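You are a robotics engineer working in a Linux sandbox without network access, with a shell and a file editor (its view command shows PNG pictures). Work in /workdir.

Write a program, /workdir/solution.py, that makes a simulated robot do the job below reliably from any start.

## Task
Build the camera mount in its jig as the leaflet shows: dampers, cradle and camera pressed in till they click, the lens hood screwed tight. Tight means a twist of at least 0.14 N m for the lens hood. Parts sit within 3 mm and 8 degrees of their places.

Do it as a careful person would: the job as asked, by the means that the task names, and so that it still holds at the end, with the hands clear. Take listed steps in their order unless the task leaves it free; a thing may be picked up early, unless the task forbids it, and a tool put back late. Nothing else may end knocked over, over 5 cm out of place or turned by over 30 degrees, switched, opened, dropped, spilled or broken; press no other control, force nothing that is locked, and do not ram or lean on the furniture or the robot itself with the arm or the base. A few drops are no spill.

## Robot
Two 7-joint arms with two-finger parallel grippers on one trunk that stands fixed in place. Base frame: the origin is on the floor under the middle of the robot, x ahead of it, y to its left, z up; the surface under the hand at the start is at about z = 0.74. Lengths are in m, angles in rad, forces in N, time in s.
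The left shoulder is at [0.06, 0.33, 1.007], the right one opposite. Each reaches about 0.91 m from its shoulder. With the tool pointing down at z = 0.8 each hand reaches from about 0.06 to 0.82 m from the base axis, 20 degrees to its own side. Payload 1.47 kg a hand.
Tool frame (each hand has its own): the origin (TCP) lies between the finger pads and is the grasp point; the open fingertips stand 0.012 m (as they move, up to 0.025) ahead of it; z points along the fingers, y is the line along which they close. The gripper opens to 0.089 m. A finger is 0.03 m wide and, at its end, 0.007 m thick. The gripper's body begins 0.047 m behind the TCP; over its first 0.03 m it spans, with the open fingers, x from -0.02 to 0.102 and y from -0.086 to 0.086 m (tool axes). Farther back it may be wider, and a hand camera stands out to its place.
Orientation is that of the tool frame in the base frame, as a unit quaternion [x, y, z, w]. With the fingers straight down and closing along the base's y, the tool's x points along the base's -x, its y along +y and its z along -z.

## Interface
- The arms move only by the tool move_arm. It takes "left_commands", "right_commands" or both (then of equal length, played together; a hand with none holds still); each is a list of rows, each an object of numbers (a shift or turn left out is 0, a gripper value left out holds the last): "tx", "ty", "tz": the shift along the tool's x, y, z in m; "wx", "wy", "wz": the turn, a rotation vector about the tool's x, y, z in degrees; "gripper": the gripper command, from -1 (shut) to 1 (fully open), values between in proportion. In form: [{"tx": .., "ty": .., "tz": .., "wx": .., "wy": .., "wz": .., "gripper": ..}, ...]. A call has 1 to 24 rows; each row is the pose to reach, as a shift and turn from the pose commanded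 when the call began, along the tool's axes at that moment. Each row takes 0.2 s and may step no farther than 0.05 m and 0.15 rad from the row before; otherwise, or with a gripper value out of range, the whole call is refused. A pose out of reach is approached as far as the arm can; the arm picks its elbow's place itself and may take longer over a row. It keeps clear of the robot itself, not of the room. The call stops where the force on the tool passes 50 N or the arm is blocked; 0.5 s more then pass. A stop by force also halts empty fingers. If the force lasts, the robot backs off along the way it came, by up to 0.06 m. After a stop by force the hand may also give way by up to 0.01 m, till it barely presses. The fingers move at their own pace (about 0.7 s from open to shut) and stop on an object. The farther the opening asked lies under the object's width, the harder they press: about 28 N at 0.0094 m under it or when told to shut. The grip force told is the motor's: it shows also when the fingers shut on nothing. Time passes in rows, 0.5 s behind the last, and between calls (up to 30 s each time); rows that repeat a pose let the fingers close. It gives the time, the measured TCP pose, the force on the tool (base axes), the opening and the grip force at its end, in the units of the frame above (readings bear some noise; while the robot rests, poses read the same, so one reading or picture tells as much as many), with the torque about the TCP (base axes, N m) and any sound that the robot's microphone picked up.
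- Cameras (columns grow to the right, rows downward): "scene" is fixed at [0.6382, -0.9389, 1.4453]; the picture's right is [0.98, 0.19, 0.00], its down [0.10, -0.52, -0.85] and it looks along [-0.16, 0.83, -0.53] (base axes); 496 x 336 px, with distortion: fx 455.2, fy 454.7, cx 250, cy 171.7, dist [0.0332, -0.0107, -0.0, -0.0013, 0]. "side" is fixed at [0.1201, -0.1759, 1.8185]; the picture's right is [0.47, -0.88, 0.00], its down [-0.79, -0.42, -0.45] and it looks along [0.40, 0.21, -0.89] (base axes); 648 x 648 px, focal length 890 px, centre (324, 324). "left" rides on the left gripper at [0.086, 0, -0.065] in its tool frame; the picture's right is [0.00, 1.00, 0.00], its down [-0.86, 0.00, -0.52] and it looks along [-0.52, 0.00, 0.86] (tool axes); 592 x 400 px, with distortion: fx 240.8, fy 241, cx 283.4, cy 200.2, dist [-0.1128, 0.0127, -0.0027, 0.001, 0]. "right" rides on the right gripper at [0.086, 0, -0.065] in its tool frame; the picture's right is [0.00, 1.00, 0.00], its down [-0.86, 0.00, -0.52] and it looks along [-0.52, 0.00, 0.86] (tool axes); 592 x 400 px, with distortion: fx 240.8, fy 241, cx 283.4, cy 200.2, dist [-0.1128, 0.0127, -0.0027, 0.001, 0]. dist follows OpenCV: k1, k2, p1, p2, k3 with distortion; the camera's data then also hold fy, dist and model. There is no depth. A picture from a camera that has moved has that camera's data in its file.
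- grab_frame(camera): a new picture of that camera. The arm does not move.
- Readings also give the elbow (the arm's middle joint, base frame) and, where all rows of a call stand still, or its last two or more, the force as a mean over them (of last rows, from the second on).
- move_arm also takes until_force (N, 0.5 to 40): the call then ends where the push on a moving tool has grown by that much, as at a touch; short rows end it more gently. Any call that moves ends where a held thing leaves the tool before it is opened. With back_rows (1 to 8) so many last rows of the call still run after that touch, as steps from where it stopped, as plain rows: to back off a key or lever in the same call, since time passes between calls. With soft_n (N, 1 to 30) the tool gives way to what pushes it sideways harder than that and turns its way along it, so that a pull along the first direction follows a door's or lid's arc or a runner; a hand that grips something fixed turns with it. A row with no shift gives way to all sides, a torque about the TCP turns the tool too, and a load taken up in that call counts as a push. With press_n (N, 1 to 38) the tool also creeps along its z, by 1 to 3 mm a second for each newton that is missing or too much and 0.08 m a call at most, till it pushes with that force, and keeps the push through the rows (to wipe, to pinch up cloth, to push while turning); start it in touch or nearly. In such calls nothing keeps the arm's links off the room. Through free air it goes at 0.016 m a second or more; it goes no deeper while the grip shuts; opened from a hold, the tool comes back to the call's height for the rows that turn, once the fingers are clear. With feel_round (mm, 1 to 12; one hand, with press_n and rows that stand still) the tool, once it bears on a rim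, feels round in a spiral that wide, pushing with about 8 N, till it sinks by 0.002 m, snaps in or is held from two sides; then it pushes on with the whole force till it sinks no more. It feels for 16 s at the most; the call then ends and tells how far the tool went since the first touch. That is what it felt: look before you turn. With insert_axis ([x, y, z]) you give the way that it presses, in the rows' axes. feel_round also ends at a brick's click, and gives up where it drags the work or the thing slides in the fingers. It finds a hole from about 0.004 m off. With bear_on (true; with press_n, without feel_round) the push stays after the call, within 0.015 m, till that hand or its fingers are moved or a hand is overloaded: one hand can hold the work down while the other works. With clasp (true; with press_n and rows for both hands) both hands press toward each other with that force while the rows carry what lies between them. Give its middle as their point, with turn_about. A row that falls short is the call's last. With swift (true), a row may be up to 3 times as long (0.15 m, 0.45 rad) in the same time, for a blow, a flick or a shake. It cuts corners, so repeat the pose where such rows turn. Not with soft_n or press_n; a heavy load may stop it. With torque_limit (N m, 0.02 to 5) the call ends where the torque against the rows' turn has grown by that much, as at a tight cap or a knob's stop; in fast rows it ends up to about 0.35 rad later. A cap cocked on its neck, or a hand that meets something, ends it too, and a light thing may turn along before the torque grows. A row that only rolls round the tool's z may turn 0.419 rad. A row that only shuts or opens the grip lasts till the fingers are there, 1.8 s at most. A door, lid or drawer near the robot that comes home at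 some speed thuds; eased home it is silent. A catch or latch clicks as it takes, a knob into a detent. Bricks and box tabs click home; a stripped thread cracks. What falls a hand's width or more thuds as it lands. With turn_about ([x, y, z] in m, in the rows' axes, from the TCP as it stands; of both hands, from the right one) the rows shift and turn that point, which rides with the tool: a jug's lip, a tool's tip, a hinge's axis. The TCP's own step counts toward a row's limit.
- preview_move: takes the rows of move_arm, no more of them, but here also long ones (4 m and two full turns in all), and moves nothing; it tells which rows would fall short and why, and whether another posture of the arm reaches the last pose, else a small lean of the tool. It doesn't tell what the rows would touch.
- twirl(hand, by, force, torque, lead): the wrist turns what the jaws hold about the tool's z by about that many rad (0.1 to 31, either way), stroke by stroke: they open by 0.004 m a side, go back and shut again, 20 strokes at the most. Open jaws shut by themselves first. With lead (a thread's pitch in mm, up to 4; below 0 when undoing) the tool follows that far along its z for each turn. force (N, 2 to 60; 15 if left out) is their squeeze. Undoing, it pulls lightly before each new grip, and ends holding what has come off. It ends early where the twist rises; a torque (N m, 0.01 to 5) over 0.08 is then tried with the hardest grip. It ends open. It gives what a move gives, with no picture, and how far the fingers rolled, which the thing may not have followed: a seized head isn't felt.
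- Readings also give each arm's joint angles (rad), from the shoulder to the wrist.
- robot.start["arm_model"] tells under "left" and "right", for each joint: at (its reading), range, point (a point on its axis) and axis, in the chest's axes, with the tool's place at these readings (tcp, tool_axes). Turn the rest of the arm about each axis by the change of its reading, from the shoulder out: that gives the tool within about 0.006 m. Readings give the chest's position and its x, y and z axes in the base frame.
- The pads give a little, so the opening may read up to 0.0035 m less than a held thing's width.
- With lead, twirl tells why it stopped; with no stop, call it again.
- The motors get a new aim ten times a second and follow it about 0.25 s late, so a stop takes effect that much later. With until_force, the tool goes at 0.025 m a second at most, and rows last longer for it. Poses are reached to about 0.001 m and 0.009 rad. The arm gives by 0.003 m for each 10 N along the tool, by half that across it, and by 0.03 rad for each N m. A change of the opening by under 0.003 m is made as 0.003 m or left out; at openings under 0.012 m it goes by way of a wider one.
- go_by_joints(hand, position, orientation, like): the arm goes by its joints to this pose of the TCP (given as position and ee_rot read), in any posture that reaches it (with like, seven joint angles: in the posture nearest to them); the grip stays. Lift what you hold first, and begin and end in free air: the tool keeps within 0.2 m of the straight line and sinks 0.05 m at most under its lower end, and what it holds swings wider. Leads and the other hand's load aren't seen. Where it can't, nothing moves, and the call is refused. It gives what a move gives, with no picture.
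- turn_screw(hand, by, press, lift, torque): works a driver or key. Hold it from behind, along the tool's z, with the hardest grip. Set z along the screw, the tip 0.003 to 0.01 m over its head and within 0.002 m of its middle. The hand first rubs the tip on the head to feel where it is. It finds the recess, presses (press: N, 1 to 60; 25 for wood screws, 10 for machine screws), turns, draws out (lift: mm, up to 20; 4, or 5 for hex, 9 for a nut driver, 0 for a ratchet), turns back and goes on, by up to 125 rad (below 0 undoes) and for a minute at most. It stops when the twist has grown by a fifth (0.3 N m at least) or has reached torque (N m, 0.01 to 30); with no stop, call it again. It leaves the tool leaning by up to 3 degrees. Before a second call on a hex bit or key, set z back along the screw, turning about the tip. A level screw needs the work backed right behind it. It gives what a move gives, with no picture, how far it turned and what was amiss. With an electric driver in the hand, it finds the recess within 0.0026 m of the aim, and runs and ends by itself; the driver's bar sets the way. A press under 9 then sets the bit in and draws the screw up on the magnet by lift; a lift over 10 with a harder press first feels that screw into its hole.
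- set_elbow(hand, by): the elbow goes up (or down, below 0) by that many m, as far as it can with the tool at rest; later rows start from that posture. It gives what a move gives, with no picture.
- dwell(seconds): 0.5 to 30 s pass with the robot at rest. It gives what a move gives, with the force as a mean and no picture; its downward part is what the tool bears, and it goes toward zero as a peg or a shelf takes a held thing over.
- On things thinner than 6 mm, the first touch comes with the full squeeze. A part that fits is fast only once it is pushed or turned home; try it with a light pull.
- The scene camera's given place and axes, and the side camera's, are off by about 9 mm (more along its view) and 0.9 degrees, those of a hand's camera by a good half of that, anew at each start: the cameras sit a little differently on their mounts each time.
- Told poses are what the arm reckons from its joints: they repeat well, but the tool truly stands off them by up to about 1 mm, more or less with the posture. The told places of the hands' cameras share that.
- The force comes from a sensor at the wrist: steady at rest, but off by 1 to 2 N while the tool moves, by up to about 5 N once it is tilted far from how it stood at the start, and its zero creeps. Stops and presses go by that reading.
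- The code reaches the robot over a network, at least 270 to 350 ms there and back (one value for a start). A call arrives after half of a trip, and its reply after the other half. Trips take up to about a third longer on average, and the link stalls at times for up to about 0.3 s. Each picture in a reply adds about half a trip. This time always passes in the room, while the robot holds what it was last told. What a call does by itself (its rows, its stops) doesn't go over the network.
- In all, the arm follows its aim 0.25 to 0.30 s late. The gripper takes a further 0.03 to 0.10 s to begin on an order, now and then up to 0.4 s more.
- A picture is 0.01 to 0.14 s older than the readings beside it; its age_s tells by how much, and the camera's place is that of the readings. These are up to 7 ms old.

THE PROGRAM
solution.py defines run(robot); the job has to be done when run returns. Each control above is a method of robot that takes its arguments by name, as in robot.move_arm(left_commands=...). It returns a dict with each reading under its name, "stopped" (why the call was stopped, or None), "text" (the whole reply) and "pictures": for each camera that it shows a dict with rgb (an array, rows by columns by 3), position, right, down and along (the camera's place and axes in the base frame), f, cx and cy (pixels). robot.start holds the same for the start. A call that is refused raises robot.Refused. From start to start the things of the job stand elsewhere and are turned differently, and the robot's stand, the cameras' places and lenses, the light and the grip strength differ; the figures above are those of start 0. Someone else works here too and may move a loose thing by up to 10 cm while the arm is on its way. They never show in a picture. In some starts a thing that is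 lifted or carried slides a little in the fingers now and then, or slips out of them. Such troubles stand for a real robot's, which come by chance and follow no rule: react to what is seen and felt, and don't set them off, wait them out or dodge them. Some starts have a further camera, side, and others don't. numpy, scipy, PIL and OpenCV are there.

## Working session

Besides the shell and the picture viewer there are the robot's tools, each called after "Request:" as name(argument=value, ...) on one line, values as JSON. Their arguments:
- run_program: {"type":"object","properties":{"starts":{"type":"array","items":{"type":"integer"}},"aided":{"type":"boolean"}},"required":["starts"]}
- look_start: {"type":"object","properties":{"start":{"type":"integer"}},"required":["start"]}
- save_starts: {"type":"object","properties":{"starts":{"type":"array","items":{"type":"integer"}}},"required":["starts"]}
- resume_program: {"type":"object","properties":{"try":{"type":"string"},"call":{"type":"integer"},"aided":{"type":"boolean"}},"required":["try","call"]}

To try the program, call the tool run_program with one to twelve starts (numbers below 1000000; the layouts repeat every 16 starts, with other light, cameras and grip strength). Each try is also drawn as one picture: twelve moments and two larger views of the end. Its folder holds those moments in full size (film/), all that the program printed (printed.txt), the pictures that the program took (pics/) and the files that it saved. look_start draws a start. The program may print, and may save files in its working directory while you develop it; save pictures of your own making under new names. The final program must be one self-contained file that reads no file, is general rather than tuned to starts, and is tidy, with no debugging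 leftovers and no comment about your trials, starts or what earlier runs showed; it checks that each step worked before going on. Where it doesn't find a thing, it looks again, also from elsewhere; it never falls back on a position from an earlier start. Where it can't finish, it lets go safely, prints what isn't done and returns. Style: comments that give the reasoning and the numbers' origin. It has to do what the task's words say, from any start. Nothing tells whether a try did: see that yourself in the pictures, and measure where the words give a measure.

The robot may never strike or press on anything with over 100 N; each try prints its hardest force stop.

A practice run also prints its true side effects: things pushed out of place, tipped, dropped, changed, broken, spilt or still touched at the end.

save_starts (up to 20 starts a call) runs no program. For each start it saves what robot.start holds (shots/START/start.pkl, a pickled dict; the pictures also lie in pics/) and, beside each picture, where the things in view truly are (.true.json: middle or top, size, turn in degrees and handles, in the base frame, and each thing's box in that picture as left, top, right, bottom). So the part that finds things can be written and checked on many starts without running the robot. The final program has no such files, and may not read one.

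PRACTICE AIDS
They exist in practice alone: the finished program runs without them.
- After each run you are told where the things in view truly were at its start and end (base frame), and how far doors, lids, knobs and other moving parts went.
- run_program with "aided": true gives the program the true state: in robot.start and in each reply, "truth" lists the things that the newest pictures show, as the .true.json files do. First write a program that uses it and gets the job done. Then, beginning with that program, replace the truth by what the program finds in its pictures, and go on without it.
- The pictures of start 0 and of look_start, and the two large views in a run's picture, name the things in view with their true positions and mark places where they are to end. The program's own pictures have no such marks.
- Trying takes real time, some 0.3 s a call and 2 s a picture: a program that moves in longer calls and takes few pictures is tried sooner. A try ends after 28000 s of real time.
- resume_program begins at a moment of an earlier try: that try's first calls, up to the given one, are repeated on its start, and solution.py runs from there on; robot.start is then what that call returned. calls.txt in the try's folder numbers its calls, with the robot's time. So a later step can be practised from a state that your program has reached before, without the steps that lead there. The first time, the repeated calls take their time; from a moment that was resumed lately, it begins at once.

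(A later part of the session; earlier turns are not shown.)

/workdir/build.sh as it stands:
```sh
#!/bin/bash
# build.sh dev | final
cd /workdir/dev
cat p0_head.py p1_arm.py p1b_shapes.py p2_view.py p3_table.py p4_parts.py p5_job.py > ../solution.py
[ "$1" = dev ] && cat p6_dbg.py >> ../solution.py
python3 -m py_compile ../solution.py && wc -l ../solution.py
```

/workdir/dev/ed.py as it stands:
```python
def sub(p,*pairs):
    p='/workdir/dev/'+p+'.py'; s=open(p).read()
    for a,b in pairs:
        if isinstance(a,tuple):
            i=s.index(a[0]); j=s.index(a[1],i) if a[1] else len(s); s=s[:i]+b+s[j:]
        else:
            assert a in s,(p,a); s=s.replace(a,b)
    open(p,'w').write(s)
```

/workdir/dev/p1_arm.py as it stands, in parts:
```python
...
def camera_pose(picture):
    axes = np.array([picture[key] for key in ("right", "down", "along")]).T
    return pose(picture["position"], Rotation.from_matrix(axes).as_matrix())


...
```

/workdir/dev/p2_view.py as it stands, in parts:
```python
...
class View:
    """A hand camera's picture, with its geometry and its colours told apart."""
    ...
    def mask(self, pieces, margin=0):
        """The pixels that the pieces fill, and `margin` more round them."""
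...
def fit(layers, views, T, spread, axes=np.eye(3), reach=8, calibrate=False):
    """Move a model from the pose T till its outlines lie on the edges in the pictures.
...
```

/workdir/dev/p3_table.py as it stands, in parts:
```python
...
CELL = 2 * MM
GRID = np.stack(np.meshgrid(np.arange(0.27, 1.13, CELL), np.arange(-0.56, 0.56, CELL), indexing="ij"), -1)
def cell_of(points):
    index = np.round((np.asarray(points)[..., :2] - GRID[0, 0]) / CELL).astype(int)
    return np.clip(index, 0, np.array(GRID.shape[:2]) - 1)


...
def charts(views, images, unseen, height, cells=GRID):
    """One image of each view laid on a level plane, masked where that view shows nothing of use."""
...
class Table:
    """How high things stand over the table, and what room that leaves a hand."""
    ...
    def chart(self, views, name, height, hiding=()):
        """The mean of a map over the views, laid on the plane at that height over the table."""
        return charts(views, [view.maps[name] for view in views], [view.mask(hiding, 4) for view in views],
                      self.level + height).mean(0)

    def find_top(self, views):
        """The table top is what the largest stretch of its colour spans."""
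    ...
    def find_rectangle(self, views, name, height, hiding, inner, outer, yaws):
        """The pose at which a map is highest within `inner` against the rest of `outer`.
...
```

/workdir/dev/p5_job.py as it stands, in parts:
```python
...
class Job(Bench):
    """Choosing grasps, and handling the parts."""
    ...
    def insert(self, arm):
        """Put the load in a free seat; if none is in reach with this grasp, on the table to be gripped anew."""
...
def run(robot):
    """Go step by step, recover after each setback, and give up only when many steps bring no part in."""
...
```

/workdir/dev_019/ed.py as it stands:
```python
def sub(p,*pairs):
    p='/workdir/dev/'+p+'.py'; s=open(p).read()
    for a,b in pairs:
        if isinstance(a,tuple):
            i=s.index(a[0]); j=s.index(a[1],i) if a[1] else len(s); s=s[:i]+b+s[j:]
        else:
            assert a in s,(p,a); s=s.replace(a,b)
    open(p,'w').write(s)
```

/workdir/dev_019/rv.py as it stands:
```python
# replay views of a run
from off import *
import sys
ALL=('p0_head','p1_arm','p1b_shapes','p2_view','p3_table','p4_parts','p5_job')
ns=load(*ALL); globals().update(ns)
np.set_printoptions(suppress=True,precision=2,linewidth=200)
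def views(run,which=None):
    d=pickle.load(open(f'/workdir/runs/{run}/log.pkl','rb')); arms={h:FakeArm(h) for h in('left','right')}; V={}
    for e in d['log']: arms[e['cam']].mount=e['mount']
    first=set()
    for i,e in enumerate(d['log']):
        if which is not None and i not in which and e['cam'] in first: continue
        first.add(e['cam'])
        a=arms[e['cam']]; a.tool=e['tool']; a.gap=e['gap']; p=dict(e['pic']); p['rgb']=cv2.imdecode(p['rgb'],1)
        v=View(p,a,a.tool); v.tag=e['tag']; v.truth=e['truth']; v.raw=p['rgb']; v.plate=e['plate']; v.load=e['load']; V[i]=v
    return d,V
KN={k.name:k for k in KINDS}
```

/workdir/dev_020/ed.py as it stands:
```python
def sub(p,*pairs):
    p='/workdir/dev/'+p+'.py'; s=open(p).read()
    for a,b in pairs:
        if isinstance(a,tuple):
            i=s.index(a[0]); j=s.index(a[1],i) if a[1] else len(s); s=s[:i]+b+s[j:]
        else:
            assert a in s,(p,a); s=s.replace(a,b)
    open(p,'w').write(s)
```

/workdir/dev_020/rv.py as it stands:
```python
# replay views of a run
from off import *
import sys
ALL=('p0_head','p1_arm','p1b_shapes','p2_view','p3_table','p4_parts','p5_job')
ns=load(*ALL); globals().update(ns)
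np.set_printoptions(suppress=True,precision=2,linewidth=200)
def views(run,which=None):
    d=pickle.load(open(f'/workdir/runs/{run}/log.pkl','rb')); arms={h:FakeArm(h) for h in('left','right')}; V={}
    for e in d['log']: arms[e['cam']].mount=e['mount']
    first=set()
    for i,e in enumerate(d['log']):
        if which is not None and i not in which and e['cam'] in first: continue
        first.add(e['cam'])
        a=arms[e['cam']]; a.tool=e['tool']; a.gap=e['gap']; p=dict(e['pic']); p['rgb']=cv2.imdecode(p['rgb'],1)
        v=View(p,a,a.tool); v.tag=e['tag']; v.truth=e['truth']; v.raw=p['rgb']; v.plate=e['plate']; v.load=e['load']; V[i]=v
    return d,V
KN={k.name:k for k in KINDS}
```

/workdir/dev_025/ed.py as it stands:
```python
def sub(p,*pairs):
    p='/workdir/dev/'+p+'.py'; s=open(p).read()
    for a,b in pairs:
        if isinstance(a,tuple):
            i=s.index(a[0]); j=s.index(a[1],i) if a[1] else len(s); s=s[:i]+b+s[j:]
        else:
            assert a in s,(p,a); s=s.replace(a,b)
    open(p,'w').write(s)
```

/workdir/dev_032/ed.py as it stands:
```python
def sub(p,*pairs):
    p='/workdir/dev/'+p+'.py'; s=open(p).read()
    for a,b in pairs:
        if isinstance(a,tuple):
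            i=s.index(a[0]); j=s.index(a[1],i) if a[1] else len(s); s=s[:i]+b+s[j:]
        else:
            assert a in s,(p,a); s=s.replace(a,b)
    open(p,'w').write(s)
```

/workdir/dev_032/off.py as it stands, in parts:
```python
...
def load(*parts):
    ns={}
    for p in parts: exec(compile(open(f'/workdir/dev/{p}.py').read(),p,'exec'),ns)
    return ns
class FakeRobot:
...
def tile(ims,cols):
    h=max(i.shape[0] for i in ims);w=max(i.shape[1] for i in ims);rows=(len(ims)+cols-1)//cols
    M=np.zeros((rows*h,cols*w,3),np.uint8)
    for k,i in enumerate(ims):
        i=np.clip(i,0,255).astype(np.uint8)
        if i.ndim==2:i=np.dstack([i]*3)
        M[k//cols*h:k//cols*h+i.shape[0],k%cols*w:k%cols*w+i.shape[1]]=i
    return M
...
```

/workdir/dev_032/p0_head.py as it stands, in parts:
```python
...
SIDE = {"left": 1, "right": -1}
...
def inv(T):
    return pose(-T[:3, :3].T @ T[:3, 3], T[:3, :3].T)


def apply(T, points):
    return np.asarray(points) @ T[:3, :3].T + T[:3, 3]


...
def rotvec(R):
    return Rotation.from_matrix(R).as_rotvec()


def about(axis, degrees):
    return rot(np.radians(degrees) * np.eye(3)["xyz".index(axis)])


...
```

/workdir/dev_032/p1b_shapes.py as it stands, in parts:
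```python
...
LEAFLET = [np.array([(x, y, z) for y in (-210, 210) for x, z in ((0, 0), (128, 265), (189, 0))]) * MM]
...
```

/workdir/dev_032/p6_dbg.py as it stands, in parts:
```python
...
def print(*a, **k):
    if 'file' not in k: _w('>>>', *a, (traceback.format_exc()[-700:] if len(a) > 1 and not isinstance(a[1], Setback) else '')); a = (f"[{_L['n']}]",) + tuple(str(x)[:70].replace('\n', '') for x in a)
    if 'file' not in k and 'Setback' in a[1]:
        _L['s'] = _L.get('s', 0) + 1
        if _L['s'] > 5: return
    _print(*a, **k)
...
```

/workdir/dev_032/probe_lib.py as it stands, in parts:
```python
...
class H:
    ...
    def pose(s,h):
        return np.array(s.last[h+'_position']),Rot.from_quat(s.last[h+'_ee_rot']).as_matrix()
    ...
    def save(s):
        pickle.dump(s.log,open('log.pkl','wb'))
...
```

Request:
run_program(starts=[2008,2009,2010,2011,2012,2013,2014,2015,2016,2017,2018,2019])

```text
start 2008: the program ran to its end; ended at 870 s after 432 calls; force stops 0; side effects: none; picture: runs/036_start2008/film.png
truly, at the start (base frame, m): rubber damper middle [0.736, -0.131, 0.76], turned 73.0 degrees; rubber damper middle [0.73, -0.195, 0.76], turned -127.0 degrees; rubber damper middle [0.725, -0.085, 0.76], turned 39.0 degrees; rubber damper middle [0.749, -0.026, 0.76], turned 48.0 degrees; camera cradle middle [0.45, -0.124, 0.747], turned -151.0 degrees; mapping camera middle [0.702, -0.36, 0.766], turned 149.0 degrees; lens hood middle [0.494, 0.102, 0.749], turned -147.0 degrees; damper holder middle [0.615, 0.095, 0.747], turned -90.0 degrees
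truly, at the end (base frame, m): rubber damper middle [0.61, -0.153, 0.778], turned 31.0 degrees; rubber damper middle [0.648, -0.153, 0.778], turned -171.0 degrees; rubber damper middle [0.612, -0.067, 0.778], turned 5.0 degrees; rubber damper middle [0.65, -0.067, 0.778], turned 15.0 degrees; camera cradle middle [0.63, -0.11, 0.792], turned -91.0 degrees; mapping camera middle [0.63, -0.11, 0.814], turned -91.0 degrees; lens hood middle [0.63, -0.11, 0.844], turned -175.0 degrees
Setback: the right arm was stopped (stopped in row 3 (right hand): the held thing left the tool; the commanded pose is now the measured one)
Setback: the right arm was stopped (stopped in row 5 (right hand): the held thing left the tool; the commanded pose is now the measured one)
Setback: the right arm was stopped (stopped in row 7 (right hand): the held thing left the tool; the commanded pose is now the measured one)
The camera mount is built.

start 2009: the program ran to its end; ended at 682 s after 336 calls; force stops 0; side effects: none; picture: runs/036_start2009/film.png
truly, at the start (base frame, m): rubber damper middle [0.604, -0.071, 0.76], turned -150.0 degrees; rubber damper middle [0.471, 0.097, 0.76], turned -6.0 degrees; rubber damper middle [0.686, 0.087, 0.76], turned -129.0 degrees; rubber damper middle [0.672, 0.13, 0.76], turned 136.0 degrees; camera cradle middle [0.443, -0.103, 0.747], turned 88.0 degrees; mapping camera middle [0.645, -0.247, 0.766], turned 151.0 degrees; lens hood middle [0.664, -0.098, 0.749], turned -68.0 degrees; cradle rest middle [0.55, -0.15, 0.747], turned -90.0 degrees; damper holder middle [0.565, 0.245, 0.747], turned -90.0 degrees; hanger plate middle [0.58, 0.04, 0.764], turned -90.0 degrees
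truly, at the end (base frame, m): rubber damper middle [0.598, -0.003, 0.778], turned -155.0 degrees; rubber damper middle [0.562, 0.083, 0.778], turned -8.0 degrees; rubber damper middle [0.6, 0.083, 0.778], turned -93.0 degrees; rubber damper middle [0.56, -0.003, 0.778], turned 115.0 degrees; camera cradle middle [0.58, 0.04, 0.792], turned 89.0 degrees; mapping camera middle [0.58, 0.04, 0.814], turned -91.0 degrees; lens hood middle [0.58, 0.04, 0.844], turned -52.0 degrees
The camera mount is built.

start 2010: the program ran to its end; ended at 688 s after 331 calls; force stops 0; side effects: none; picture: runs/036_start2010/film.png
truly, at the start (base frame, m): rubber damper middle [0.44, 0.231, 0.76], turned -40.0 degrees; rubber damper middle [0.471, 0.074, 0.76], turned -103.0 degrees; rubber damper middle [0.437, 0.008, 0.76], turned 154.0 degrees; rubber damper middle [0.483, -0.08, 0.76], turned -59.0 degrees; camera cradle middle [0.553, -0.224, 0.757], turned -142.0 degrees; mapping camera middle [0.674, -0.311, 0.766], turned 149.0 degrees; lens hood middle [0.696, 0.147, 0.749], turned -144.0 degrees; damper holder middle [0.565, 0.195, 0.747], turned -90.0 degrees; cradle rest middle [0.566, -0.166, 0.747], turned -115.0 degrees; hanger plate middle [0.58, -0.01, 0.764], turned -90.0 degrees
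truly, at the end (base frame, m): rubber damper middle [0.6, 0.033, 0.778], turned -35.0 degrees; rubber damper middle [0.598, -0.053, 0.778], turned -105.0 degrees; rubber damper middle [0.562, 0.033, 0.778], turned 167.0 degrees; rubber damper middle [0.56, -0.053, 0.778], turned -93.0 degrees; camera cradle middle [0.58, -0.01, 0.792], turned -91.0 degrees; mapping camera middle [0.58, -0.01, 0.814], turned -91.0 degrees; lens hood middle [0.58, -0.01, 0.844], turned -126.0 degrees
The camera mount is built.

start 2011: the program ran to its end; ended at 888 s after 446 calls; force stops 0; side effects: none; picture: runs/036_start2011/film.png
truly, at the start (base frame, m): rubber damper middle [0.389, 0.09, 0.76], turned 135.0 degrees; rubber damper middle [0.692, 0.105, 0.76], turned -175.0 degrees; rubber damper middle [0.492, -0.065, 0.749], turned 79.0 degrees; rubber damper middle [0.744, -0.143, 0.76], turned -12.0 degrees; camera cradle middle [0.393, -0.169, 0.747], turned -82.0 degrees; mapping camera middle [0.693, -0.025, 0.766], turned 176.0 degrees; lens hood middle [0.408, -0.038, 0.749], turned -47.0 degrees; damper holder middle [0.565, 0.145, 0.747], turned -90.0 degrees; hanger plate middle [0.58, -0.06, 0.764], turned -90.0 degrees; cradle rest middle [0.55, -0.25, 0.747], turned -90.0 degrees
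truly, at the end (base frame, m): rubber damper middle [0.598, -0.103, 0.778], turned 165.0 degrees; rubber damper middle [0.562, -0.017, 0.778], turned -162.0 degrees; rubber damper middle [0.6, -0.017, 0.778], turned -76.0 degrees; rubber damper middle [0.56, -0.103, 0.778], turned -57.0 degrees; camera cradle middle [0.58, -0.06, 0.792], turned -91.0 degrees; mapping camera middle [0.58, -0.06, 0.814], turned -91.0 degrees; lens hood middle [0.58, -0.06, 0.844], turned -56.0 degrees
Setback: the right arm was stopped (stopped in row 3 (right hand): the held thing left the tool; the commanded pose is now the measured one)
Setback: no loose cradle was where it had been seen
Setback: the right arm was stopped (stopped in row 3 (right hand): the held thing left the tool; the commanded pose is now the measured one)
The camera mount is built.

start 2012: the program ran to its end; ended at 890 s after 432 calls; force stops 0; side effects: none; picture: runs/036_start2012/film.png
truly, at the start (base frame, m): rubber damper middle [0.666, 0.096, 0.749], turned -119.0 degrees; rubber damper middle [0.491, 0.304, 0.76], turned 43.0 degrees; rubber damper middle [0.441, -0.038, 0.76], turned 40.0 degrees; rubber damper middle [0.723, 0.01, 0.76], turned 128.0 degrees; camera cradle middle [0.687, -0.24, 0.747], turned -3.0 degrees; mapping camera middle [0.675, -0.386, 0.766], turned 16.0 degrees; lens hood middle [0.485, 0.032, 0.749], turned -63.0 degrees; damper holder middle [0.601, 0.133, 0.747], turned -118.0 degrees; cradle rest middle [0.55, -0.25, 0.747], turned -90.0 degrees; hanger plate middle [0.58, -0.06, 0.764], turned -90.0 degrees
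truly, at the end (base frame, m): rubber damper middle [0.56, -0.103, 0.778], turned 18.0 degrees; rubber damper middle [0.598, -0.103, 0.778], turned 25.0 degrees; rubber damper middle [0.6, -0.017, 0.778], turned 38.0 degrees; rubber damper middle [0.562, -0.017, 0.778], turned 141.0 degrees; camera cradle middle [0.58, -0.06, 0.792], turned 89.0 degrees; mapping camera middle [0.58, -0.06, 0.814], turned 89.0 degrees; lens hood middle [0.58, -0.06, 0.844], turned -81.0 degrees
The camera mount is built.

start 2013: the program ran to its end; ended at 786 s after 389 calls; force stops 0; side effects: none; picture: runs/036_start2013/film.png
truly, at the start (base frame, m): rubber damper middle [0.69, 0.198, 0.76], turned -4.0 degrees; rubber damper middle [0.737, 0.011, 0.76], turned 64.0 degrees; rubber damper middle [0.674, 0.357, 0.76], turned -33.0 degrees; rubber damper middle [0.756, 0.139, 0.76], turned -135.0 degrees; camera cradle middle [0.496, 0.088, 0.747], turned -172.0 degrees; mapping camera middle [0.752, -0.062, 0.766], turned -106.0 degrees; lens hood middle [0.519, -0.031, 0.749], turned -127.0 degrees; damper holder middle [0.615, 0.245, 0.747], turned -90.0 degrees
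truly, at the end (base frame, m): rubber damper middle [0.612, 0.083, 0.778], turned 12.0 degrees; rubber damper middle [0.65, 0.083, 0.778], turned 52.0 degrees; rubber damper middle [0.61, -0.003, 0.778], turned -30.0 degrees; rubber damper middle [0.648, -0.003, 0.778], turned -144.0 degrees; camera cradle middle [0.63, 0.04, 0.792], turned 89.0 degrees; mapping camera middle [0.63, 0.04, 0.814], turned -91.0 degrees; lens hood middle [0.63, 0.04, 0.844], turned -133.0 degrees
Setback: the right arm was stopped (stopped in row 3 (right hand): the held thing left the tool; the commanded pose is now the measured one)
Setback: the lens hood is not where it was
The camera mount is built.

start 2014: the program ran to its end; ended at 800 s after 382 calls; force stops 0; side effects: none; picture: runs/036_start2014/film.png
truly, at the start (base frame, m): rubber damper middle [0.687, 0.363, 0.76], turned -121.0 degrees; rubber damper middle [0.511, 0.283, 0.76], turned 165.0 degrees; rubber damper middle [0.404, 0.205, 0.749], turned 179.0 degrees; rubber damper middle [0.567, 0.316, 0.76], turned -29.0 degrees; camera cradle middle [0.685, -0.226, 0.747], turned 3.0 degrees; mapping camera middle [0.688, 0.123, 0.766], turned -113.0 degrees; lens hood middle [0.631, -0.089, 0.749], turned -7.0 degrees; damper holder middle [0.43, 0.127, 0.747], turned -87.0 degrees; cradle rest middle [0.55, -0.15, 0.747], turned -90.0 degrees; hanger plate middle [0.58, 0.04, 0.764], turned -90.0 degrees
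truly, at the end (base frame, m): rubber damper middle [0.6, 0.083, 0.778], turned -147.0 degrees; rubber damper middle [0.56, -0.003, 0.778], turned 164.0 degrees; rubber damper middle [0.598, -0.003, 0.778], turned 135.0 degrees; rubber damper middle [0.562, 0.083, 0.778], turned -63.0 degrees; camera cradle middle [0.58, 0.04, 0.792], turned 89.0 degrees; mapping camera middle [0.58, 0.04, 0.814], turned 89.0 degrees; lens hood middle [0.58, 0.04, 0.844], turned -35.0 degrees
The camera mount is built.

start 2015: the program ran to its end; ended at 719 s after 330 calls; force stops 0; side effects: none; picture: runs/036_start2015/film.png
truly, at the start (base frame, m): rubber damper middle [0.446, 0.12, 0.76], turned -3.0 degrees; rubber damper middle [0.653, 0.33, 0.76], turned 67.0 degrees; rubber damper middle [0.616, 0.156, 0.76], turned 136.0 degrees; rubber damper middle [0.454, 0.057, 0.76], turned 124.0 degrees; camera cradle middle [0.491, -0.225, 0.747], turned 77.0 degrees; mapping camera middle [0.733, 0.018, 0.766], turned 35.0 degrees; lens hood middle [0.724, 0.212, 0.749], turned 87.0 degrees; cradle rest middle [0.6, -0.15, 0.747], turned -90.0 degrees; hanger plate middle [0.63, 0.04, 0.764], turned -90.0 degrees; damper holder middle [0.615, 0.245, 0.747], turned -90.0 degrees
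truly, at the end (base frame, m): rubber damper middle [0.65, 0.083, 0.778], turned 24.0 degrees; rubber damper middle [0.61, -0.003, 0.778], turned 63.0 degrees; rubber damper middle [0.648, -0.003, 0.778], turned 129.0 degrees; rubber damper middle [0.612, 0.083, 0.778], turned 126.0 degrees; camera cradle middle [0.63, 0.04, 0.792], turned 89.0 degrees; mapping camera middle [0.63, 0.04, 0.814], turned 89.0 degrees; lens hood middle [0.63, 0.04, 0.844], turned 129.0 degrees
The camera mount is built.

start 2016: the program ran to its end; ended at 821 s after 402 calls; force stops 0; side effects: none; picture: runs/036_start2016/film.png
truly, at the start (base frame, m): rubber damper middle [0.655, 0.236, 0.76], turned 63.0 degrees; rubber damper middle [0.431, 0.067, 0.76], turned 152.0 degrees; rubber damper middle [0.742, 0.134, 0.76], turned 13.0 degrees; rubber damper middle [0.529, 0.206, 0.76], turned 10.0 degrees; camera cradle middle [0.561, -0.197, 0.747], turned -65.0 degrees; mapping camera middle [0.672, -0.07, 0.766], turned 32.0 degrees; lens hood middle [0.463, 0.139, 0.749], turned -135.0 degrees; damper holder middle [0.565, 0.295, 0.747], turned -90.0 degrees; cradle rest middle [0.55, -0.1, 0.747], turned -90.0 degrees; hanger plate middle [0.58, 0.09, 0.764], turned -90.0 degrees
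truly, at the end (base frame, m): rubber damper middle [0.598, 0.047, 0.778], turned 52.0 degrees; rubber damper middle [0.56, 0.047, 0.778], turned 166.0 degrees; rubber damper middle [0.562, 0.133, 0.778], turned 139.0 degrees; rubber damper middle [0.6, 0.133, 0.778], turned 10.0 degrees; camera cradle middle [0.58, 0.09, 0.792], turned 89.0 degrees; mapping camera middle [0.58, 0.09, 0.814], turned 90.0 degrees; lens hood middle [0.58, 0.09, 0.844], turned -102.0 degrees
Setback: the leaflet was not found
Setback: the camera is not where it was
Setback: no loose camera was where it had been seen
The camera mount is built.

start 2017: the program ran to its end; ended at 645 s after 320 calls; force stops 0; side effects: none; picture: runs/036_start2017/film.png
truly, at the start (base frame, m): rubber damper middle [0.668, 0.106, 0.76], turned 142.0 degrees; rubber damper middle [0.706, 0.193, 0.76], turned 47.0 degrees; rubber damper middle [0.367, 0.21, 0.76], turned -130.0 degrees; rubber damper middle [0.469, 0.148, 0.76], turned 90.0 degrees; camera cradle middle [0.411, -0.064, 0.747], turned 31.0 degrees; mapping camera middle [0.635, -0.043, 0.766], turned 118.0 degrees; lens hood middle [0.442, 0.082, 0.749], turned -61.0 degrees; cradle rest middle [0.55, -0.1, 0.747], turned -90.0 degrees; damper holder middle [0.565, 0.295, 0.747], turned -90.0 degrees; hanger plate middle [0.58, 0.09, 0.764], turned -90.0 degrees
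truly, at the end (base frame, m): rubber damper middle [0.56, 0.047, 0.778], turned 129.0 degrees; rubber damper middle [0.6, 0.133, 0.778], turned 0.0 degrees; rubber damper middle [0.562, 0.133, 0.778], turned -113.0 degrees; rubber damper middle [0.598, 0.047, 0.778], turned 98.0 degrees; camera cradle middle [0.58, 0.09, 0.792], turned 90.0 degrees; mapping camera middle [0.58, 0.09, 0.814], turned 90.0 degrees; lens hood middle [0.58, 0.09, 0.844], turned -51.0 degrees
The camera mount is built.

start 2018: the program ran to its end; ended at 695 s after 350 calls; force stops 0; side effects: none; picture: runs/036_start2018/film.png
truly, at the start (base frame, m): rubber damper middle [0.716, 0.241, 0.76], turned 75.0 degrees; rubber damper middle [0.724, 0.305, 0.76], turned 10.0 degrees; rubber damper middle [0.457, 0.084, 0.76], turned -9.0 degrees; rubber damper middle [0.703, -0.071, 0.76], turned -146.0 degrees; camera cradle middle [0.617, -0.188, 0.76], turned -148.0 degrees; mapping camera middle [0.843, -0.16, 0.766], turned -70.0 degrees; lens hood middle [0.528, -0.048, 0.749], turned 111.0 degrees; cradle rest middle [0.6, -0.15, 0.747], turned -90.0 degrees; hanger plate middle [0.63, 0.04, 0.764], turned -90.0 degrees
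truly, at the end (base frame, m): rubber damper middle [0.65, 0.083, 0.778], turned 114.0 degrees; rubber damper middle [0.648, -0.003, 0.778], turned -36.0 degrees; rubber damper middle [0.612, 0.083, 0.778], turned -9.0 degrees; rubber damper middle [0.61, -0.003, 0.778], turned -162.0 degrees; camera cradle middle [0.63, 0.04, 0.792], turned -91.0 degrees; mapping camera middle [0.63, 0.04, 0.814], turned -91.0 degrees; lens hood middle [0.63, 0.04, 0.844], turned 115.0 degrees
Setback: the cradle is not where it was
The camera mount is built.

start 2019: the program ran to its end; ended at 650 s after 321 calls; force stops 0; side effects: none; picture: runs/036_start2019/film.png
truly, at the start (base frame, m): rubber damper middle [0.667, 0.042, 0.76], turned -12.0 degrees; rubber damper middle [0.701, -0.109, 0.76], turned 90.0 degrees; rubber damper middle [0.558, 0.197, 0.76], turned 61.0 degrees; rubber damper middle [0.467, -0.041, 0.76], turned -52.0 degrees; camera cradle middle [0.543, -0.256, 0.76], turned -158.0 degrees; mapping camera middle [0.695, -0.176, 0.766], turned 28.0 degrees; lens hood middle [0.676, -0.269, 0.749], turned 30.0 degrees; damper holder middle [0.565, 0.095, 0.747], turned -90.0 degrees; hanger plate middle [0.58, -0.11, 0.764], turned -90.0 degrees; cradle rest middle [0.565, -0.287, 0.747], turned -85.0 degrees
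truly, at the end (base frame, m): rubber damper middle [0.6, -0.067, 0.778], turned -9.0 degrees; rubber damper middle [0.562, -0.067, 0.778], turned 56.0 degrees; rubber damper middle [0.56, -0.153, 0.778], turned 75.0 degrees; rubber damper middle [0.598, -0.153, 0.778], turned -68.0 degrees; camera cradle middle [0.58, -0.11, 0.792], turned -91.0 degrees; mapping camera middle [0.58, -0.11, 0.814], turned 89.0 degrees; lens hood middle [0.58, -0.11, 0.844], turned 6.0 degrees
The camera mount is built.
```

```bash
cd /workdir; ./build.sh dev; for f in runs/0[23]*/trace.txt; do grep -m1 "fit get_bearings" $f | grep -oE "share [0-9.]+" | cut -d' ' -f2; done | sort -n | awk '{a[NR]=$1} END{print NR; for(i=1;i<=14;i++) printf a[i]" "; print "... median",a[int(NR/2)],"max",a[NR]}';  for f in runs/0[23]*/trace.txt; do grep "fit calibrate" $f | awk 'NR%2==0' | grep -oE "share [0-9.]+" | cut -d' ' -f2; done | sort -n | awk '{a[NR]=$1} END{print NR; for(i=1;i<=14;i++) printf a[i]" "; print "... median",a[int(NR/2)],"max",a[NR]}'; ls runs/036_start2016 runs/036_start2016/pics | head -20
```

```text
1808 ../solution.py
138
0.04 0.05 0.06 0.32 0.35 0.36 0.37 0.37 0.38 0.38 0.38 0.38 0.39 0.39 ... median 0.53 max 0.85
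286
0.06 0.08 0.10 0.18 0.21 0.22 0.22 0.23 0.24 0.27 0.27 0.33 0.86 0.87 ... median 0.93 max 0.96
runs/036_start2016:
calls.txt
film
film.png
pics
printed.txt
solution.py

runs/036_start2016/pics:
000_left.json
000_left.png
000_right.json
000_right.png
000_scene.json
000_scene.png
000_side.json
000_side.png
005_left.json
005_left.png
008_left.json
```

Request:
run_program(starts=[2016,2011], aided=true)

```text
start 2016: the program ran to its end; ended at 732 s after 361 calls; force stops 0; side effects: none; picture: runs/037_start2016/film.png
truly, at the start (base frame, m): rubber damper middle [0.655, 0.236, 0.76], turned 63.0 degrees; rubber damper middle [0.431, 0.067, 0.76], turned 152.0 degrees; rubber damper middle [0.742, 0.134, 0.76], turned 13.0 degrees; rubber damper middle [0.529, 0.206, 0.76], turned 10.0 degrees; camera cradle middle [0.561, -0.197, 0.747], turned -65.0 degrees; mapping camera middle [0.672, -0.07, 0.766], turned 32.0 degrees; lens hood middle [0.463, 0.139, 0.749], turned -135.0 degrees; damper holder middle [0.565, 0.295, 0.747], turned -90.0 degrees; cradle rest middle [0.55, -0.1, 0.747], turned -90.0 degrees; hanger plate middle [0.58, 0.09, 0.764], turned -90.0 degrees
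truly, at the end (base frame, m): rubber damper middle [0.6, 0.133, 0.778], turned 55.0 degrees; rubber damper middle [0.562, 0.133, 0.778], turned 179.0 degrees; rubber damper middle [0.598, 0.047, 0.778], turned 45.0 degrees; rubber damper middle [0.56, 0.047, 0.778], turned 2.0 degrees; camera cradle middle [0.58, 0.09, 0.792], turned 89.0 degrees; mapping camera middle [0.58, 0.09, 0.814], turned 89.0 degrees; lens hood middle [0.58, 0.09, 0.844], turned -99.0 degrees
[150] Setback: the left arm was stopped (stopped in row 7 (left hand): the held thing
[361] The camera mount is built.
[361] sim 731 s, cpu 42 s, 90 views

start 2011: the program ran to its end; ended at 858 s after 425 calls; force stops 0; side effects: none; picture: runs/037_start2011/film.png
truly, at the start (base frame, m): rubber damper middle [0.389, 0.09, 0.76], turned 135.0 degrees; rubber damper middle [0.692, 0.105, 0.76], turned -175.0 degrees; rubber damper middle [0.492, -0.065, 0.749], turned 79.0 degrees; rubber damper middle [0.744, -0.143, 0.76], turned -12.0 degrees; camera cradle middle [0.393, -0.169, 0.747], turned -82.0 degrees; mapping camera middle [0.693, -0.025, 0.766], turned 176.0 degrees; lens hood middle [0.408, -0.038, 0.749], turned -47.0 degrees; damper holder middle [0.565, 0.145, 0.747], turned -90.0 degrees; hanger plate middle [0.58, -0.06, 0.764], turned -90.0 degrees; cradle rest middle [0.55, -0.25, 0.747], turned -90.0 degrees
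truly, at the end (base frame, m): rubber damper middle [0.598, -0.103, 0.778], turned 166.0 degrees; rubber damper middle [0.562, -0.017, 0.778], turned -161.0 degrees; rubber damper middle [0.6, -0.017, 0.778], turned -80.0 degrees; rubber damper middle [0.56, -0.103, 0.778], turned -75.0 degrees; camera cradle middle [0.58, -0.06, 0.792], turned -91.0 degrees; mapping camera middle [0.58, -0.06, 0.814], turned -91.0 degrees; lens hood middle [0.58, -0.06, 0.844], turned -57.0 degrees
[265] Setback: the right arm was stopped (stopped in row 3 (right hand): the held thi
[303] Setback: the right arm was stopped (stopped in row 3 (right hand): the held thi
[425] The camera mount is built.
[425] sim 858 s, cpu 50 s, 106 views
```

```bash
cd /workdir; for f in runs/0[23]*/trace.txt; do s=$(grep -m1 "fit get_bearings" $f | grep -oE "share [0-9.]+" | cut -d' ' -f2); c=$(grep "fit calibrate" $f | awk 'NR%2==0' | grep -oE "share [0-9.]+" | cut -d' ' -f2 | tr '\n' ' '); echo "$(dirname $f | cut -d/ -f2) $s | $c"; done | awk '$2<0.34 || $4<0.8 || $5<0.8'; cat dev/off.py | head -50; ls runs/036_start2016/pics | grep png | head -22 | tr '\n' ' '; cat runs/036_start2016/pics/005_left.json | tr -d ' \n' | cut -c1-500; head -8 runs/036_start2016/calls.txt | cut -c1-150
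```

```text
020_start7 0.04 | 0.93 0.93 
023_start231 0.06 | 0.27 0.08 0.27 0.23 0.10 0.18 0.33 0.24 0.22 0.22 0.06 0.21 
023_start263 0.05 | 0.93 0.95 
024_start0  | 
030_start332 0.32 | 0.91 0.95 
# offline helpers: load the parts of the solution as one namespace
import pickle,glob,numpy as np
def load(*parts):
    ns={}
    for p in parts: exec(compile(open(f'/workdir/dev/{p}.py').read(),p,'exec'),ns)
    return ns
class FakeRobot:
    def __init__(s,n=0): s.start=pickle.load(open(f'/workdir/shots/{n}/start.pkl','rb'))
import cv2
_a=np.radians(31.13); NOM=np.array([[0,-np.cos(_a),-np.sin(_a),0.0862],[1,0,0,0],[0,-np.sin(_a),np.cos(_a),-0.0651],[0,0,0,1]])
class FakeArm:
    def __init__(s,name): s.name=name; s.mount=NOM.copy(); s.table_colour=None
def logs(pat='/workdir/runs/01[123]_start*/log.pkl'):
    return sorted(glob.glob(pat),key=lambda f:int(f.split('start')[1].split('/')[0]))
def read(f,View):
    d=pickle.load(open(f,'rb')); arms={h:FakeArm(h) for h in('left','right')}; V=[]
    for e in d['log']:
        a=arms[e['cam']]; a.tool=e['tool']; a.gap=e['gap']; p=dict(e['pic']); p['rgb']=cv2.imdecode(p['rgb'],1)
        v=View(p,a,a.tool); v.tag=e['tag']; v.truth=e['truth']; v.raw=p['rgb']; V.append(v)
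    return d['things'],arms,V
def save(img,path='/tmp/a.png'): cv2.imwrite(path,np.clip(img,0,255).astype(np.uint8)[...,::-1] if img.ndim==3 else np.clip(img,0,255).astype(np.uint8))
def tile(ims,cols):
    h=max(i.shape[0] for i in ims);w=max(i.shape[1] for i in ims);rows=(len(ims)+cols-1)//cols
    M=np.zeros((rows*h,cols*w,3),np.uint8)
    for k,i in enumerate(ims):
        i=np.clip(i,0,255).astype(np.uint8)
        if i.ndim==2:i=np.dstack([i]*3)
        M[k//cols*h:k//cols*h+i.shape[0],k%cols*w:k%cols*w+i.shape[1]]=i
    return M
class Plot:
    def __init__(s,xl,yl,title='',n=560,grid=(.2,.2)):
        s.xl,s.yl,s.n=xl,yl,n; s.im=np.full((n,n,3),255,np.uint8)
        for x in np.arange(np.ceil(xl[0]/grid[0])*grid[0],xl[1],grid[0]):
            u=int(s.uv(x,0)[0]); s.im[:,u.__index__()%n]=225; cv2.putText(s.im,f'{x:.2g}' if abs(x)>1e-9 else '0',(u,n-3),0,.3,(0,0,0))
        for y in np.arange(np.ceil(yl[0]/grid[1])*grid[1],yl[1],grid[1]):
            v=int(s.uv(0,y)[1]); s.im[v%n]=225; cv2.putText(s.im,f'{y:.2g}' if abs(y)>1e-9 else '0',(0,v),0,.3,(0,0,0))
        cv2.putText(s.im,title,(40,14),0,.45,(0,0,0))
    def uv(s,x,y): return (np.asarray(x)-s.xl[0])/(s.xl[1]-s.xl[0])*s.n,(s.yl[1]-np.asarray(y))/(s.yl[1]-s.yl[0])*s.n
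    def pts(s,x,y,c):
        u,v=s.uv(x,y); ok=(u>=0)&(u<s.n)&(v>=0)&(v<s.n); c=np.asarray(c)
        s.im[v[ok].astype(int),u[ok].astype(int)]=c[ok] if c.ndim==2 else c
def overlay(v,layers,T,scale=5,half=45,centre=None,col=(255,255,0)):
    u=np.round(v.project(T[:3,3] if centre is None else centre))
    im=cv2.resize(cv2.getRectSubPix(v.raw,(2*half+1,2*half+1),tuple(map(float,u))),None,fx=scale,fy=scale,interpolation=cv2.INTER_CUBIC)
    ap=lambda p:p@T[:3,:3].T+T[:3,3]
    for name,pieces,hiding in layers:
        P,px,n=v.outline([ap(p) for p in pieces],[ap(p) for p in hiding])
        for q in (px-u+half+0.5)*scale-0.5: cv2.circle(im,tuple(np.round(q).astype(int).tolist()),1,col,-1)
    return im
000_left.png 000_right.png 000_scene.png 000_side.png 005_left.png 008_left.png 010_left.png 014_right.png 017_right.png 019_right.png 025_left.png 027_left.png 030_left.png 034_right.png 036_right.png 039_right.png 043_right.png 046_right.png 048_right.png 051_right.png 053_right.png 061_left.png {"position":[0.558,0.3,1.1694],"right":[0.0053,-1.0,-0.0061],"down":[-0.9998,-0.0055,0.0203],"along":[-0.0204,0.006,-0.9998],"f":240.8,"cx":283.4,"cy":200.2,"fy":241.0,"dist":[-0.1128,0.0127,-0.0027,0.001,0],"model":"radial","age_s":0.03}
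1 4.2 s go_by_joints
2 7.9 s go_by_joints
3 11.2 s move_arm
4 11.6 s grab_frame
5 13.7 s move_arm
6 14.0 s grab_frame
7 16.2 s move_arm
8 16.6 s grab_frame
```

```bash
cd /workdir/dev; export OMP_NUM_THREADS=1; cat > pv.py <<'E'
from rv import *
import json,os
def picviews(run):
    r=FakeRobot(int(run.split('start')[1])%16); r.Refused=KeyError; j=Job(r); V={}
    for f in sorted(glob.glob(f'/workdir/runs/{run}/pics/*.png')):
        n,cam=os.path.basename(f)[:-4].split('_')
        if cam not in SIDE or n=='000': continue
        p=json.load(open(f[:-3]+'json')); p['rgb']=cv2.imread(f)[...,::-1].copy(); a=j.arms[cam]
        v=View(p,a,camera_pose(p)@inv(a.told_mount)); v.raw=p['rgb']; V[int(n)]=v
        if len(V)>=LIMIT[0]: break
    return j,V
LIMIT=[999]
E
cat > /tmp/l.py <<'E'
import sys; sys.path.insert(0,'/workdir/dev')
from pv import *
LIMIT[0]=12
j,V=picviews('036_start2016'); V=list(V.values()); ims=[]
for views in (V[:6],V[6:12]):
    t=Table(); t.find_top(views)
    L=t.find_rectangle(views, "pale", 0, [], (0, 0.04, 0.21), (-0.02, 0.04, 0.235), range(-45, 46, 3))
    L2,share=fit([("pale", LEAFLET, [])], views, L, (15, 15, 0.01, 0.01, 0.01, 4), reach=12)
    print(L[:3,3]*1e3,np.degrees(np.arctan2(L[1,0],L[0,0])),L2[:3,3]*1e3,np.degrees(np.arctan2(L2[1,0],L2[0,0])),share)
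    im=np.dstack([t.chart(views,'pale',0).filled(0.3)*255]*3); im[~t.top,2]*=.4
    for P,c in ((L,(255,0,0)),(L2,(0,255,0))):
        cv2.polylines(im,[cell_of(apply(P,[[0,-.21,0],[0,.21,0],[.04,.21,0],[.04,-.21,0]]))[:,::-1].astype(np.int32)],True,c,1)
    ims.append(im[::-1,::-1].copy())
ims+= [cv2.resize(V[i].raw,(560,378)) for i in (2,5)]
save(tile(ims,2))
E
python3 /tmp/l.py
```

```text
[520. 194. 740.] 0.0 [524.4  181.26 740.  ] 0.3723580830422555 0.10451761102603369
[780. 140. 740.] 3.0000000000000004 [778.04 150.14 740.  ] 2.0100448899954757 0.5765645805592543
```

View /tmp/a.png

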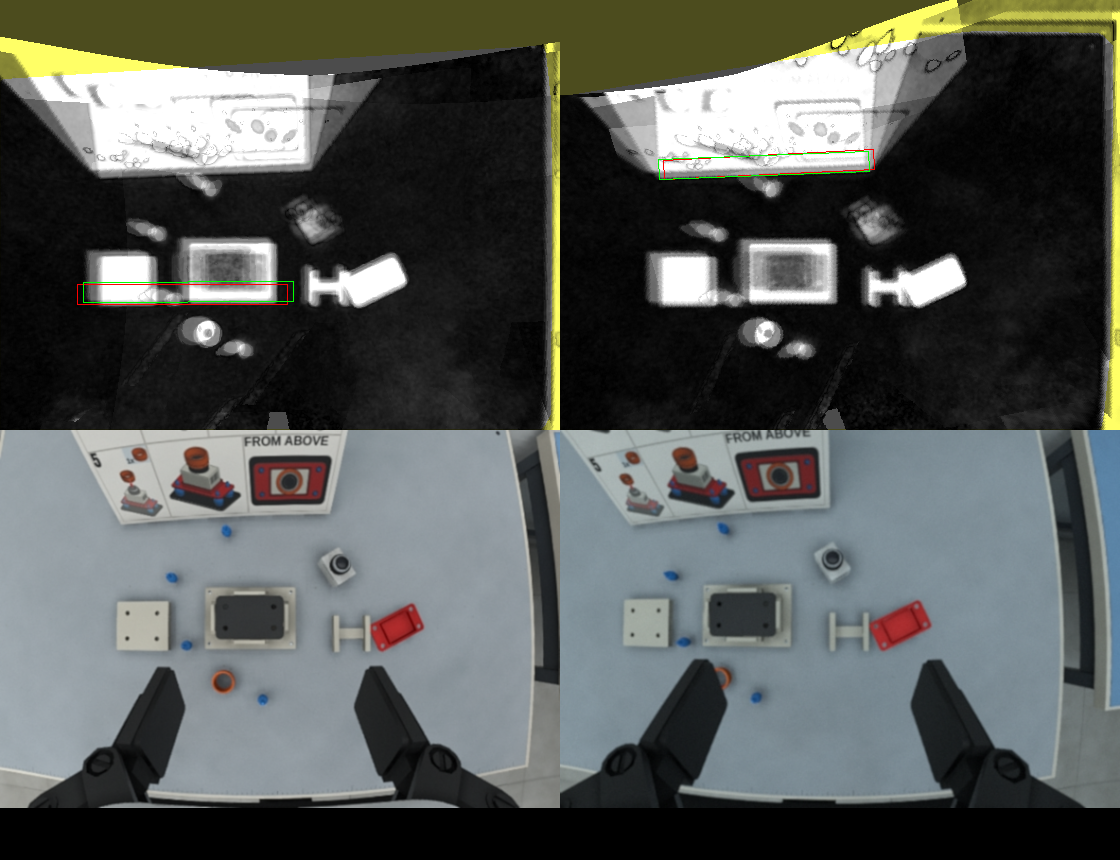

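```bash
cd /workdir/dev; export OMP_NUM_THREADS=1; cat > t20.py <<'E'
from pv import *
def data():
    if os.path.exists('/tmp/t20.pkl'): return pickle.load(open('/tmp/t20.pkl','rb'))
    out=[]; LIMIT[0]=6
    j,V=picviews('036_start2016'); sets=[('2016',list(V.values()),pose((.778,.15,.74),about('z',2)))]
    for f in sorted(glob.glob('/workdir/runs/0[23][0345]_*/log.pkl')):
        run=f.split('/')[-2]
        if run in('020_start7','023_start231','023_start263'): continue
        d=pickle.load(open(f,'rb'))
        if len(d['log'])<20: continue
        d,V=views(run,range(6)); vs=[V[i] for i in range(6)]
        for v in vs: v.arm.mount=d['log'][0 if v.arm.name==d['log'][0]['cam'] else 3]['mount']
        sets.append((run,vs,d['leaflet']))
    for run,vs,L in sets:
        t=Table(); t.find_top(vs)
        lay=charts(vs,[v.maps['pale'] for v in vs],[v.mask([],4) for v in vs],.74)
        out.append((run,L,t.top,(np.clip(lay.mean(0).filled(0),0,1)*255).astype('u1'),(np.clip(lay.max(0).filled(0),0,1)*255).astype('u1')))
    pickle.dump(out,open('/tmp/t20.pkl','wb')); return out
D=data(); print(len(D))
def score(image,inner,outer):
    n=int(np.hypot(np.abs(outer[:2]).max(),outer[2])/CELL); off=np.moveaxis(np.mgrid[-n:n+1,-n:n+1],0,-1)*CELL; best=-9
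    for yaw in range(-45,46,3):
        x,y=np.moveaxis(off@about('z',yaw)[:2,:2],-1,0)
        core,whole=((x>a)&(x<b)&(np.abs(y)<h) for a,b,h in(inner,outer)); rim=whole&~core
        best=np.maximum(best,cv2.filter2D(image,-1,core/core.sum()-rim/rim.sum(),borderType=cv2.BORDER_CONSTANT))
    return best
for name,inner,outer in eval(sys.argv[1]):
    R=[]
    for run,L,top,mean,mx in D:
        m=score((mean/255).astype('f4')*top,inner,outer); dist=np.linalg.norm(GRID-L[:2,3],axis=2)
        at=GRID.reshape(-1,2)[np.where(dist<.08,m,-9).argmax()]
        R.append((m[dist<.08].max(),m[dist>=.08].max(),*np.abs(at-L[:2,3])*1e3))
    R=np.array(R); print(name,'true',np.percentile(R[:,0],[0,50]),'false',np.percentile(R[:,1],[50,100]),'margin',np.sort(R[:,0]-R[:,1])[:4],'err',R[:,2:].max(0))
E
time python3 t20.py "[('now',(0,.04,.21),(-.02,.04,.235)),('d80',(0,.08,.21),(-.02,.04,.235)),('d120',(0,.12,.21),(-.02,.04,.235)),('d80f40',(0,.08,.21),(-.04,.04,.235)),('d120f40',(0,.12,.21),(-.04,.04,.25))]"
```

```text
75
now true [0.57 0.69] false [0.59 0.64] margin [-0.01  0.05  0.05  0.05] err [16.28 11.58]
d80 true [0.65 0.73] false [0.64 0.69] margin [0.05 0.06 0.06 0.06] err [18.28 12.69]
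d120 true [0.69 0.76] false [0.7  0.74] margin [0.03 0.03 0.03 0.03] err [22.9  43.99]
d80f40 true [0.68 0.76] false [0.67 0.72] margin [0.04 0.04 0.05 0.05] err [16.28 38.12]
d120f40 true [0.71 0.79] false [0.71 0.75] margin [0.03 0.03 0.03 0.03] err [20.9  41.99]
real	4m31.554s
user	4m22.864s
sys	0m7.099s
```

```bash
cd /workdir/dev; export OMP_NUM_THREADS=1; sed -i 's/m\[dist>=.08\].max()/m[((GRID-L[:2,3])@L[:2,0]<-.05)].max()/' t20.py; (python3 t20.py "[('now',(0,.04,.21),(-.02,.04,.235))]" & python3 t20.py "[('d80',(0,.08,.21),(-.02,.04,.235)),('d70',(0,.07,.21),(-.02,.05,.235))]"; wait) | grep -v ^75
```

```text
now true [0.57 0.69] false [0.54 0.63] margin [-0.01  0.05  0.05  0.07] err [16.28 11.58]
d80 true [0.65 0.73] false [0.5  0.59] margin [0.12 0.12 0.14 0.17] err [18.28 12.69]
d70 true [0.62 0.7 ] false [0.5  0.59] margin [0.08 0.09 0.11 0.13] err [18.28 11.52]
```

```bash
cd /workdir/dev; export OMP_NUM_THREADS=1; python3 - <<'E'
from ed import sub
sub('p5_job',('''        leaflet = table.find_rectangle(views, "pale", 0, [], (0, 0.04, 0.21), (-0.02, 0.04, 0.235), range(-45, 46, 3))
''','''        # The leaflet shows pale for 80 mm and more behind its foot; a row of fixtures has gaps within that.
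        leaflet = table.find_rectangle(views, "pale", 0, [], (0, 0.08, 0.21), (-0.02, 0.04, 0.235), range(-45, 46, 3))
'''))
E
cat > t21.py <<'E'
from pv import *
LIMIT[0]=6; R=[]
runs=[f.split('/')[-2] for f in sorted(glob.glob('/workdir/runs/0[23][0345]_*/log.pkl'))]
for run in runs[int(sys.argv[1])::2]+['036_start2016']:
    if run in('020_start7','023_start231','023_start263','024_start0'): continue
    if run[:3]=='036': vs=list(picviews(run)[1].values()); T=pose((.778,.15,.74),about('z',2))
    else:
        d,V=views(run,range(6)); vs=[V[i] for i in range(6)]; T=d['leaflet']
        for v in vs: v.arm.mount=d['log'][0 if v.arm.name==d['log'][0]['cam'] else 3]['mount']
    t=Table(); t.find_top(vs); row=[]
    for dep in (.04,.08):
        L=t.find_rectangle(vs,"pale",0,[],(0,dep,0.21),(-0.02,0.04,0.235),range(-45,46,3))
        L,s=fit([("pale",LEAFLET,[])],vs,L,(15,15,0.01,0.01,0.01,4),reach=12)
        row+=[s,np.linalg.norm((L-T)[:2,3])*1e3,abs(np.degrees(rotvec(L[:3,:3]@T[:3,:3].T)[2]))]
    R.append(row)
print(len(R)); print(np.percentile(R,[0,5,50,95,100],axis=0))
E
(python3 t21.py 0 > /tmp/o0 & python3 t21.py 1 > /tmp/o1; wait); cat /tmp/o0 /tmp/o1; grep -n -E "dwell" ../runs/036_start2011/calls.txt; ls ../runs/036_start2011/pics | grep png | awk -F_ '$1>205 && $1<320' | tr '\n' ' '
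```

```text
38
[[  0.1    1.12   0.01   0.36   1.12   0.01]
 [  0.38   1.2    0.03   0.41   1.2    0.02]
 [  0.54   6.45   0.35   0.54   6.08   0.33]
 [  0.72  15.54   1.65   0.72  13.25   1.27]
 [  0.82 255.52   1.94   0.82  16.85   1.95]]
38
[[  0.1    0.29   0.03   0.32   0.29   0.02]
 [  0.35   1.46   0.06   0.37   1.47   0.04]
 [  0.5    5.37   0.27   0.51   5.32   0.26]
 [  0.66   7.79   1.64   0.66   7.33   1.22]
 [  0.75 255.52   2.92   0.75   9.64   2.92]]
240:240 440.8 s dwell
259:259 476.4 s dwell
292:292 535.4 s dwell
212_left.png 215_left.png 217_left.png 219_left.png 223_left.png 227_left.png 234_left.png 236_left.png 251_left.png 253_left.png 259_right.png 262_right.png 264_right.png 266_right.png 270_right.png 274_right.png 285_left.png 287_left.png 289_left.png 293_right.png 295_right.png 298_right.png 302_left.png 304_left.png 306_left.png 309_right.png 311_right.png 315_right.png 317_right.png 319_right.png 
```

```bash
cd /workdir/dev; export OMP_NUM_THREADS=1; sed -n 226,295p ../runs/036_start2011/calls.txt | awk '{printf "%s:%s ", $1, substr($4,1,4)}'; echo; cat > /tmp/l.py <<'E'
import sys; sys.path.insert(0,'/workdir/dev')
from pv import *
j,V=picviews('036_start2011'); ks=[k for k in V if 250<k<312]
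ims=[]
for k in ks:
    im=cv2.resize(V[k].raw,(296,200)); cv2.putText(im,f'{k} {V[k].arm.name[0]}',(5,15),0,.5,(255,255,0)); ims.append(im)
save(tile(ims,5))
E
python3 /tmp/l.py
```

```text
226:move 227:grab 228:move 229:grab 230:move 231:move 232:grab 233:move 234:move 235:move 236:grab 237:move 238:move 239:move 240:dwel 241:move 242:move 243:set_ 244:go_b 245:move 246:grab 247:move 248:grab 249:move 250:grab 251:go_b 252:move 253:move 254:grab 255:move 256:grab 257:move 258:grab 259:dwel 260:go_b 261:move 262:grab 263:move 264:grab 265:move 266:grab 267:go_b 268:move 269:grab 270:move 271:grab 272:move 273:set_ 274:grab 275:move 276:grab 277:move 278:grab 279:move 280:grab 281:move 282:grab 283:move 284:move 285:grab 286:move 287:move 288:grab 289:move 290:move 291:move 292:dwel 293:move 294:move 295:go_b 
```

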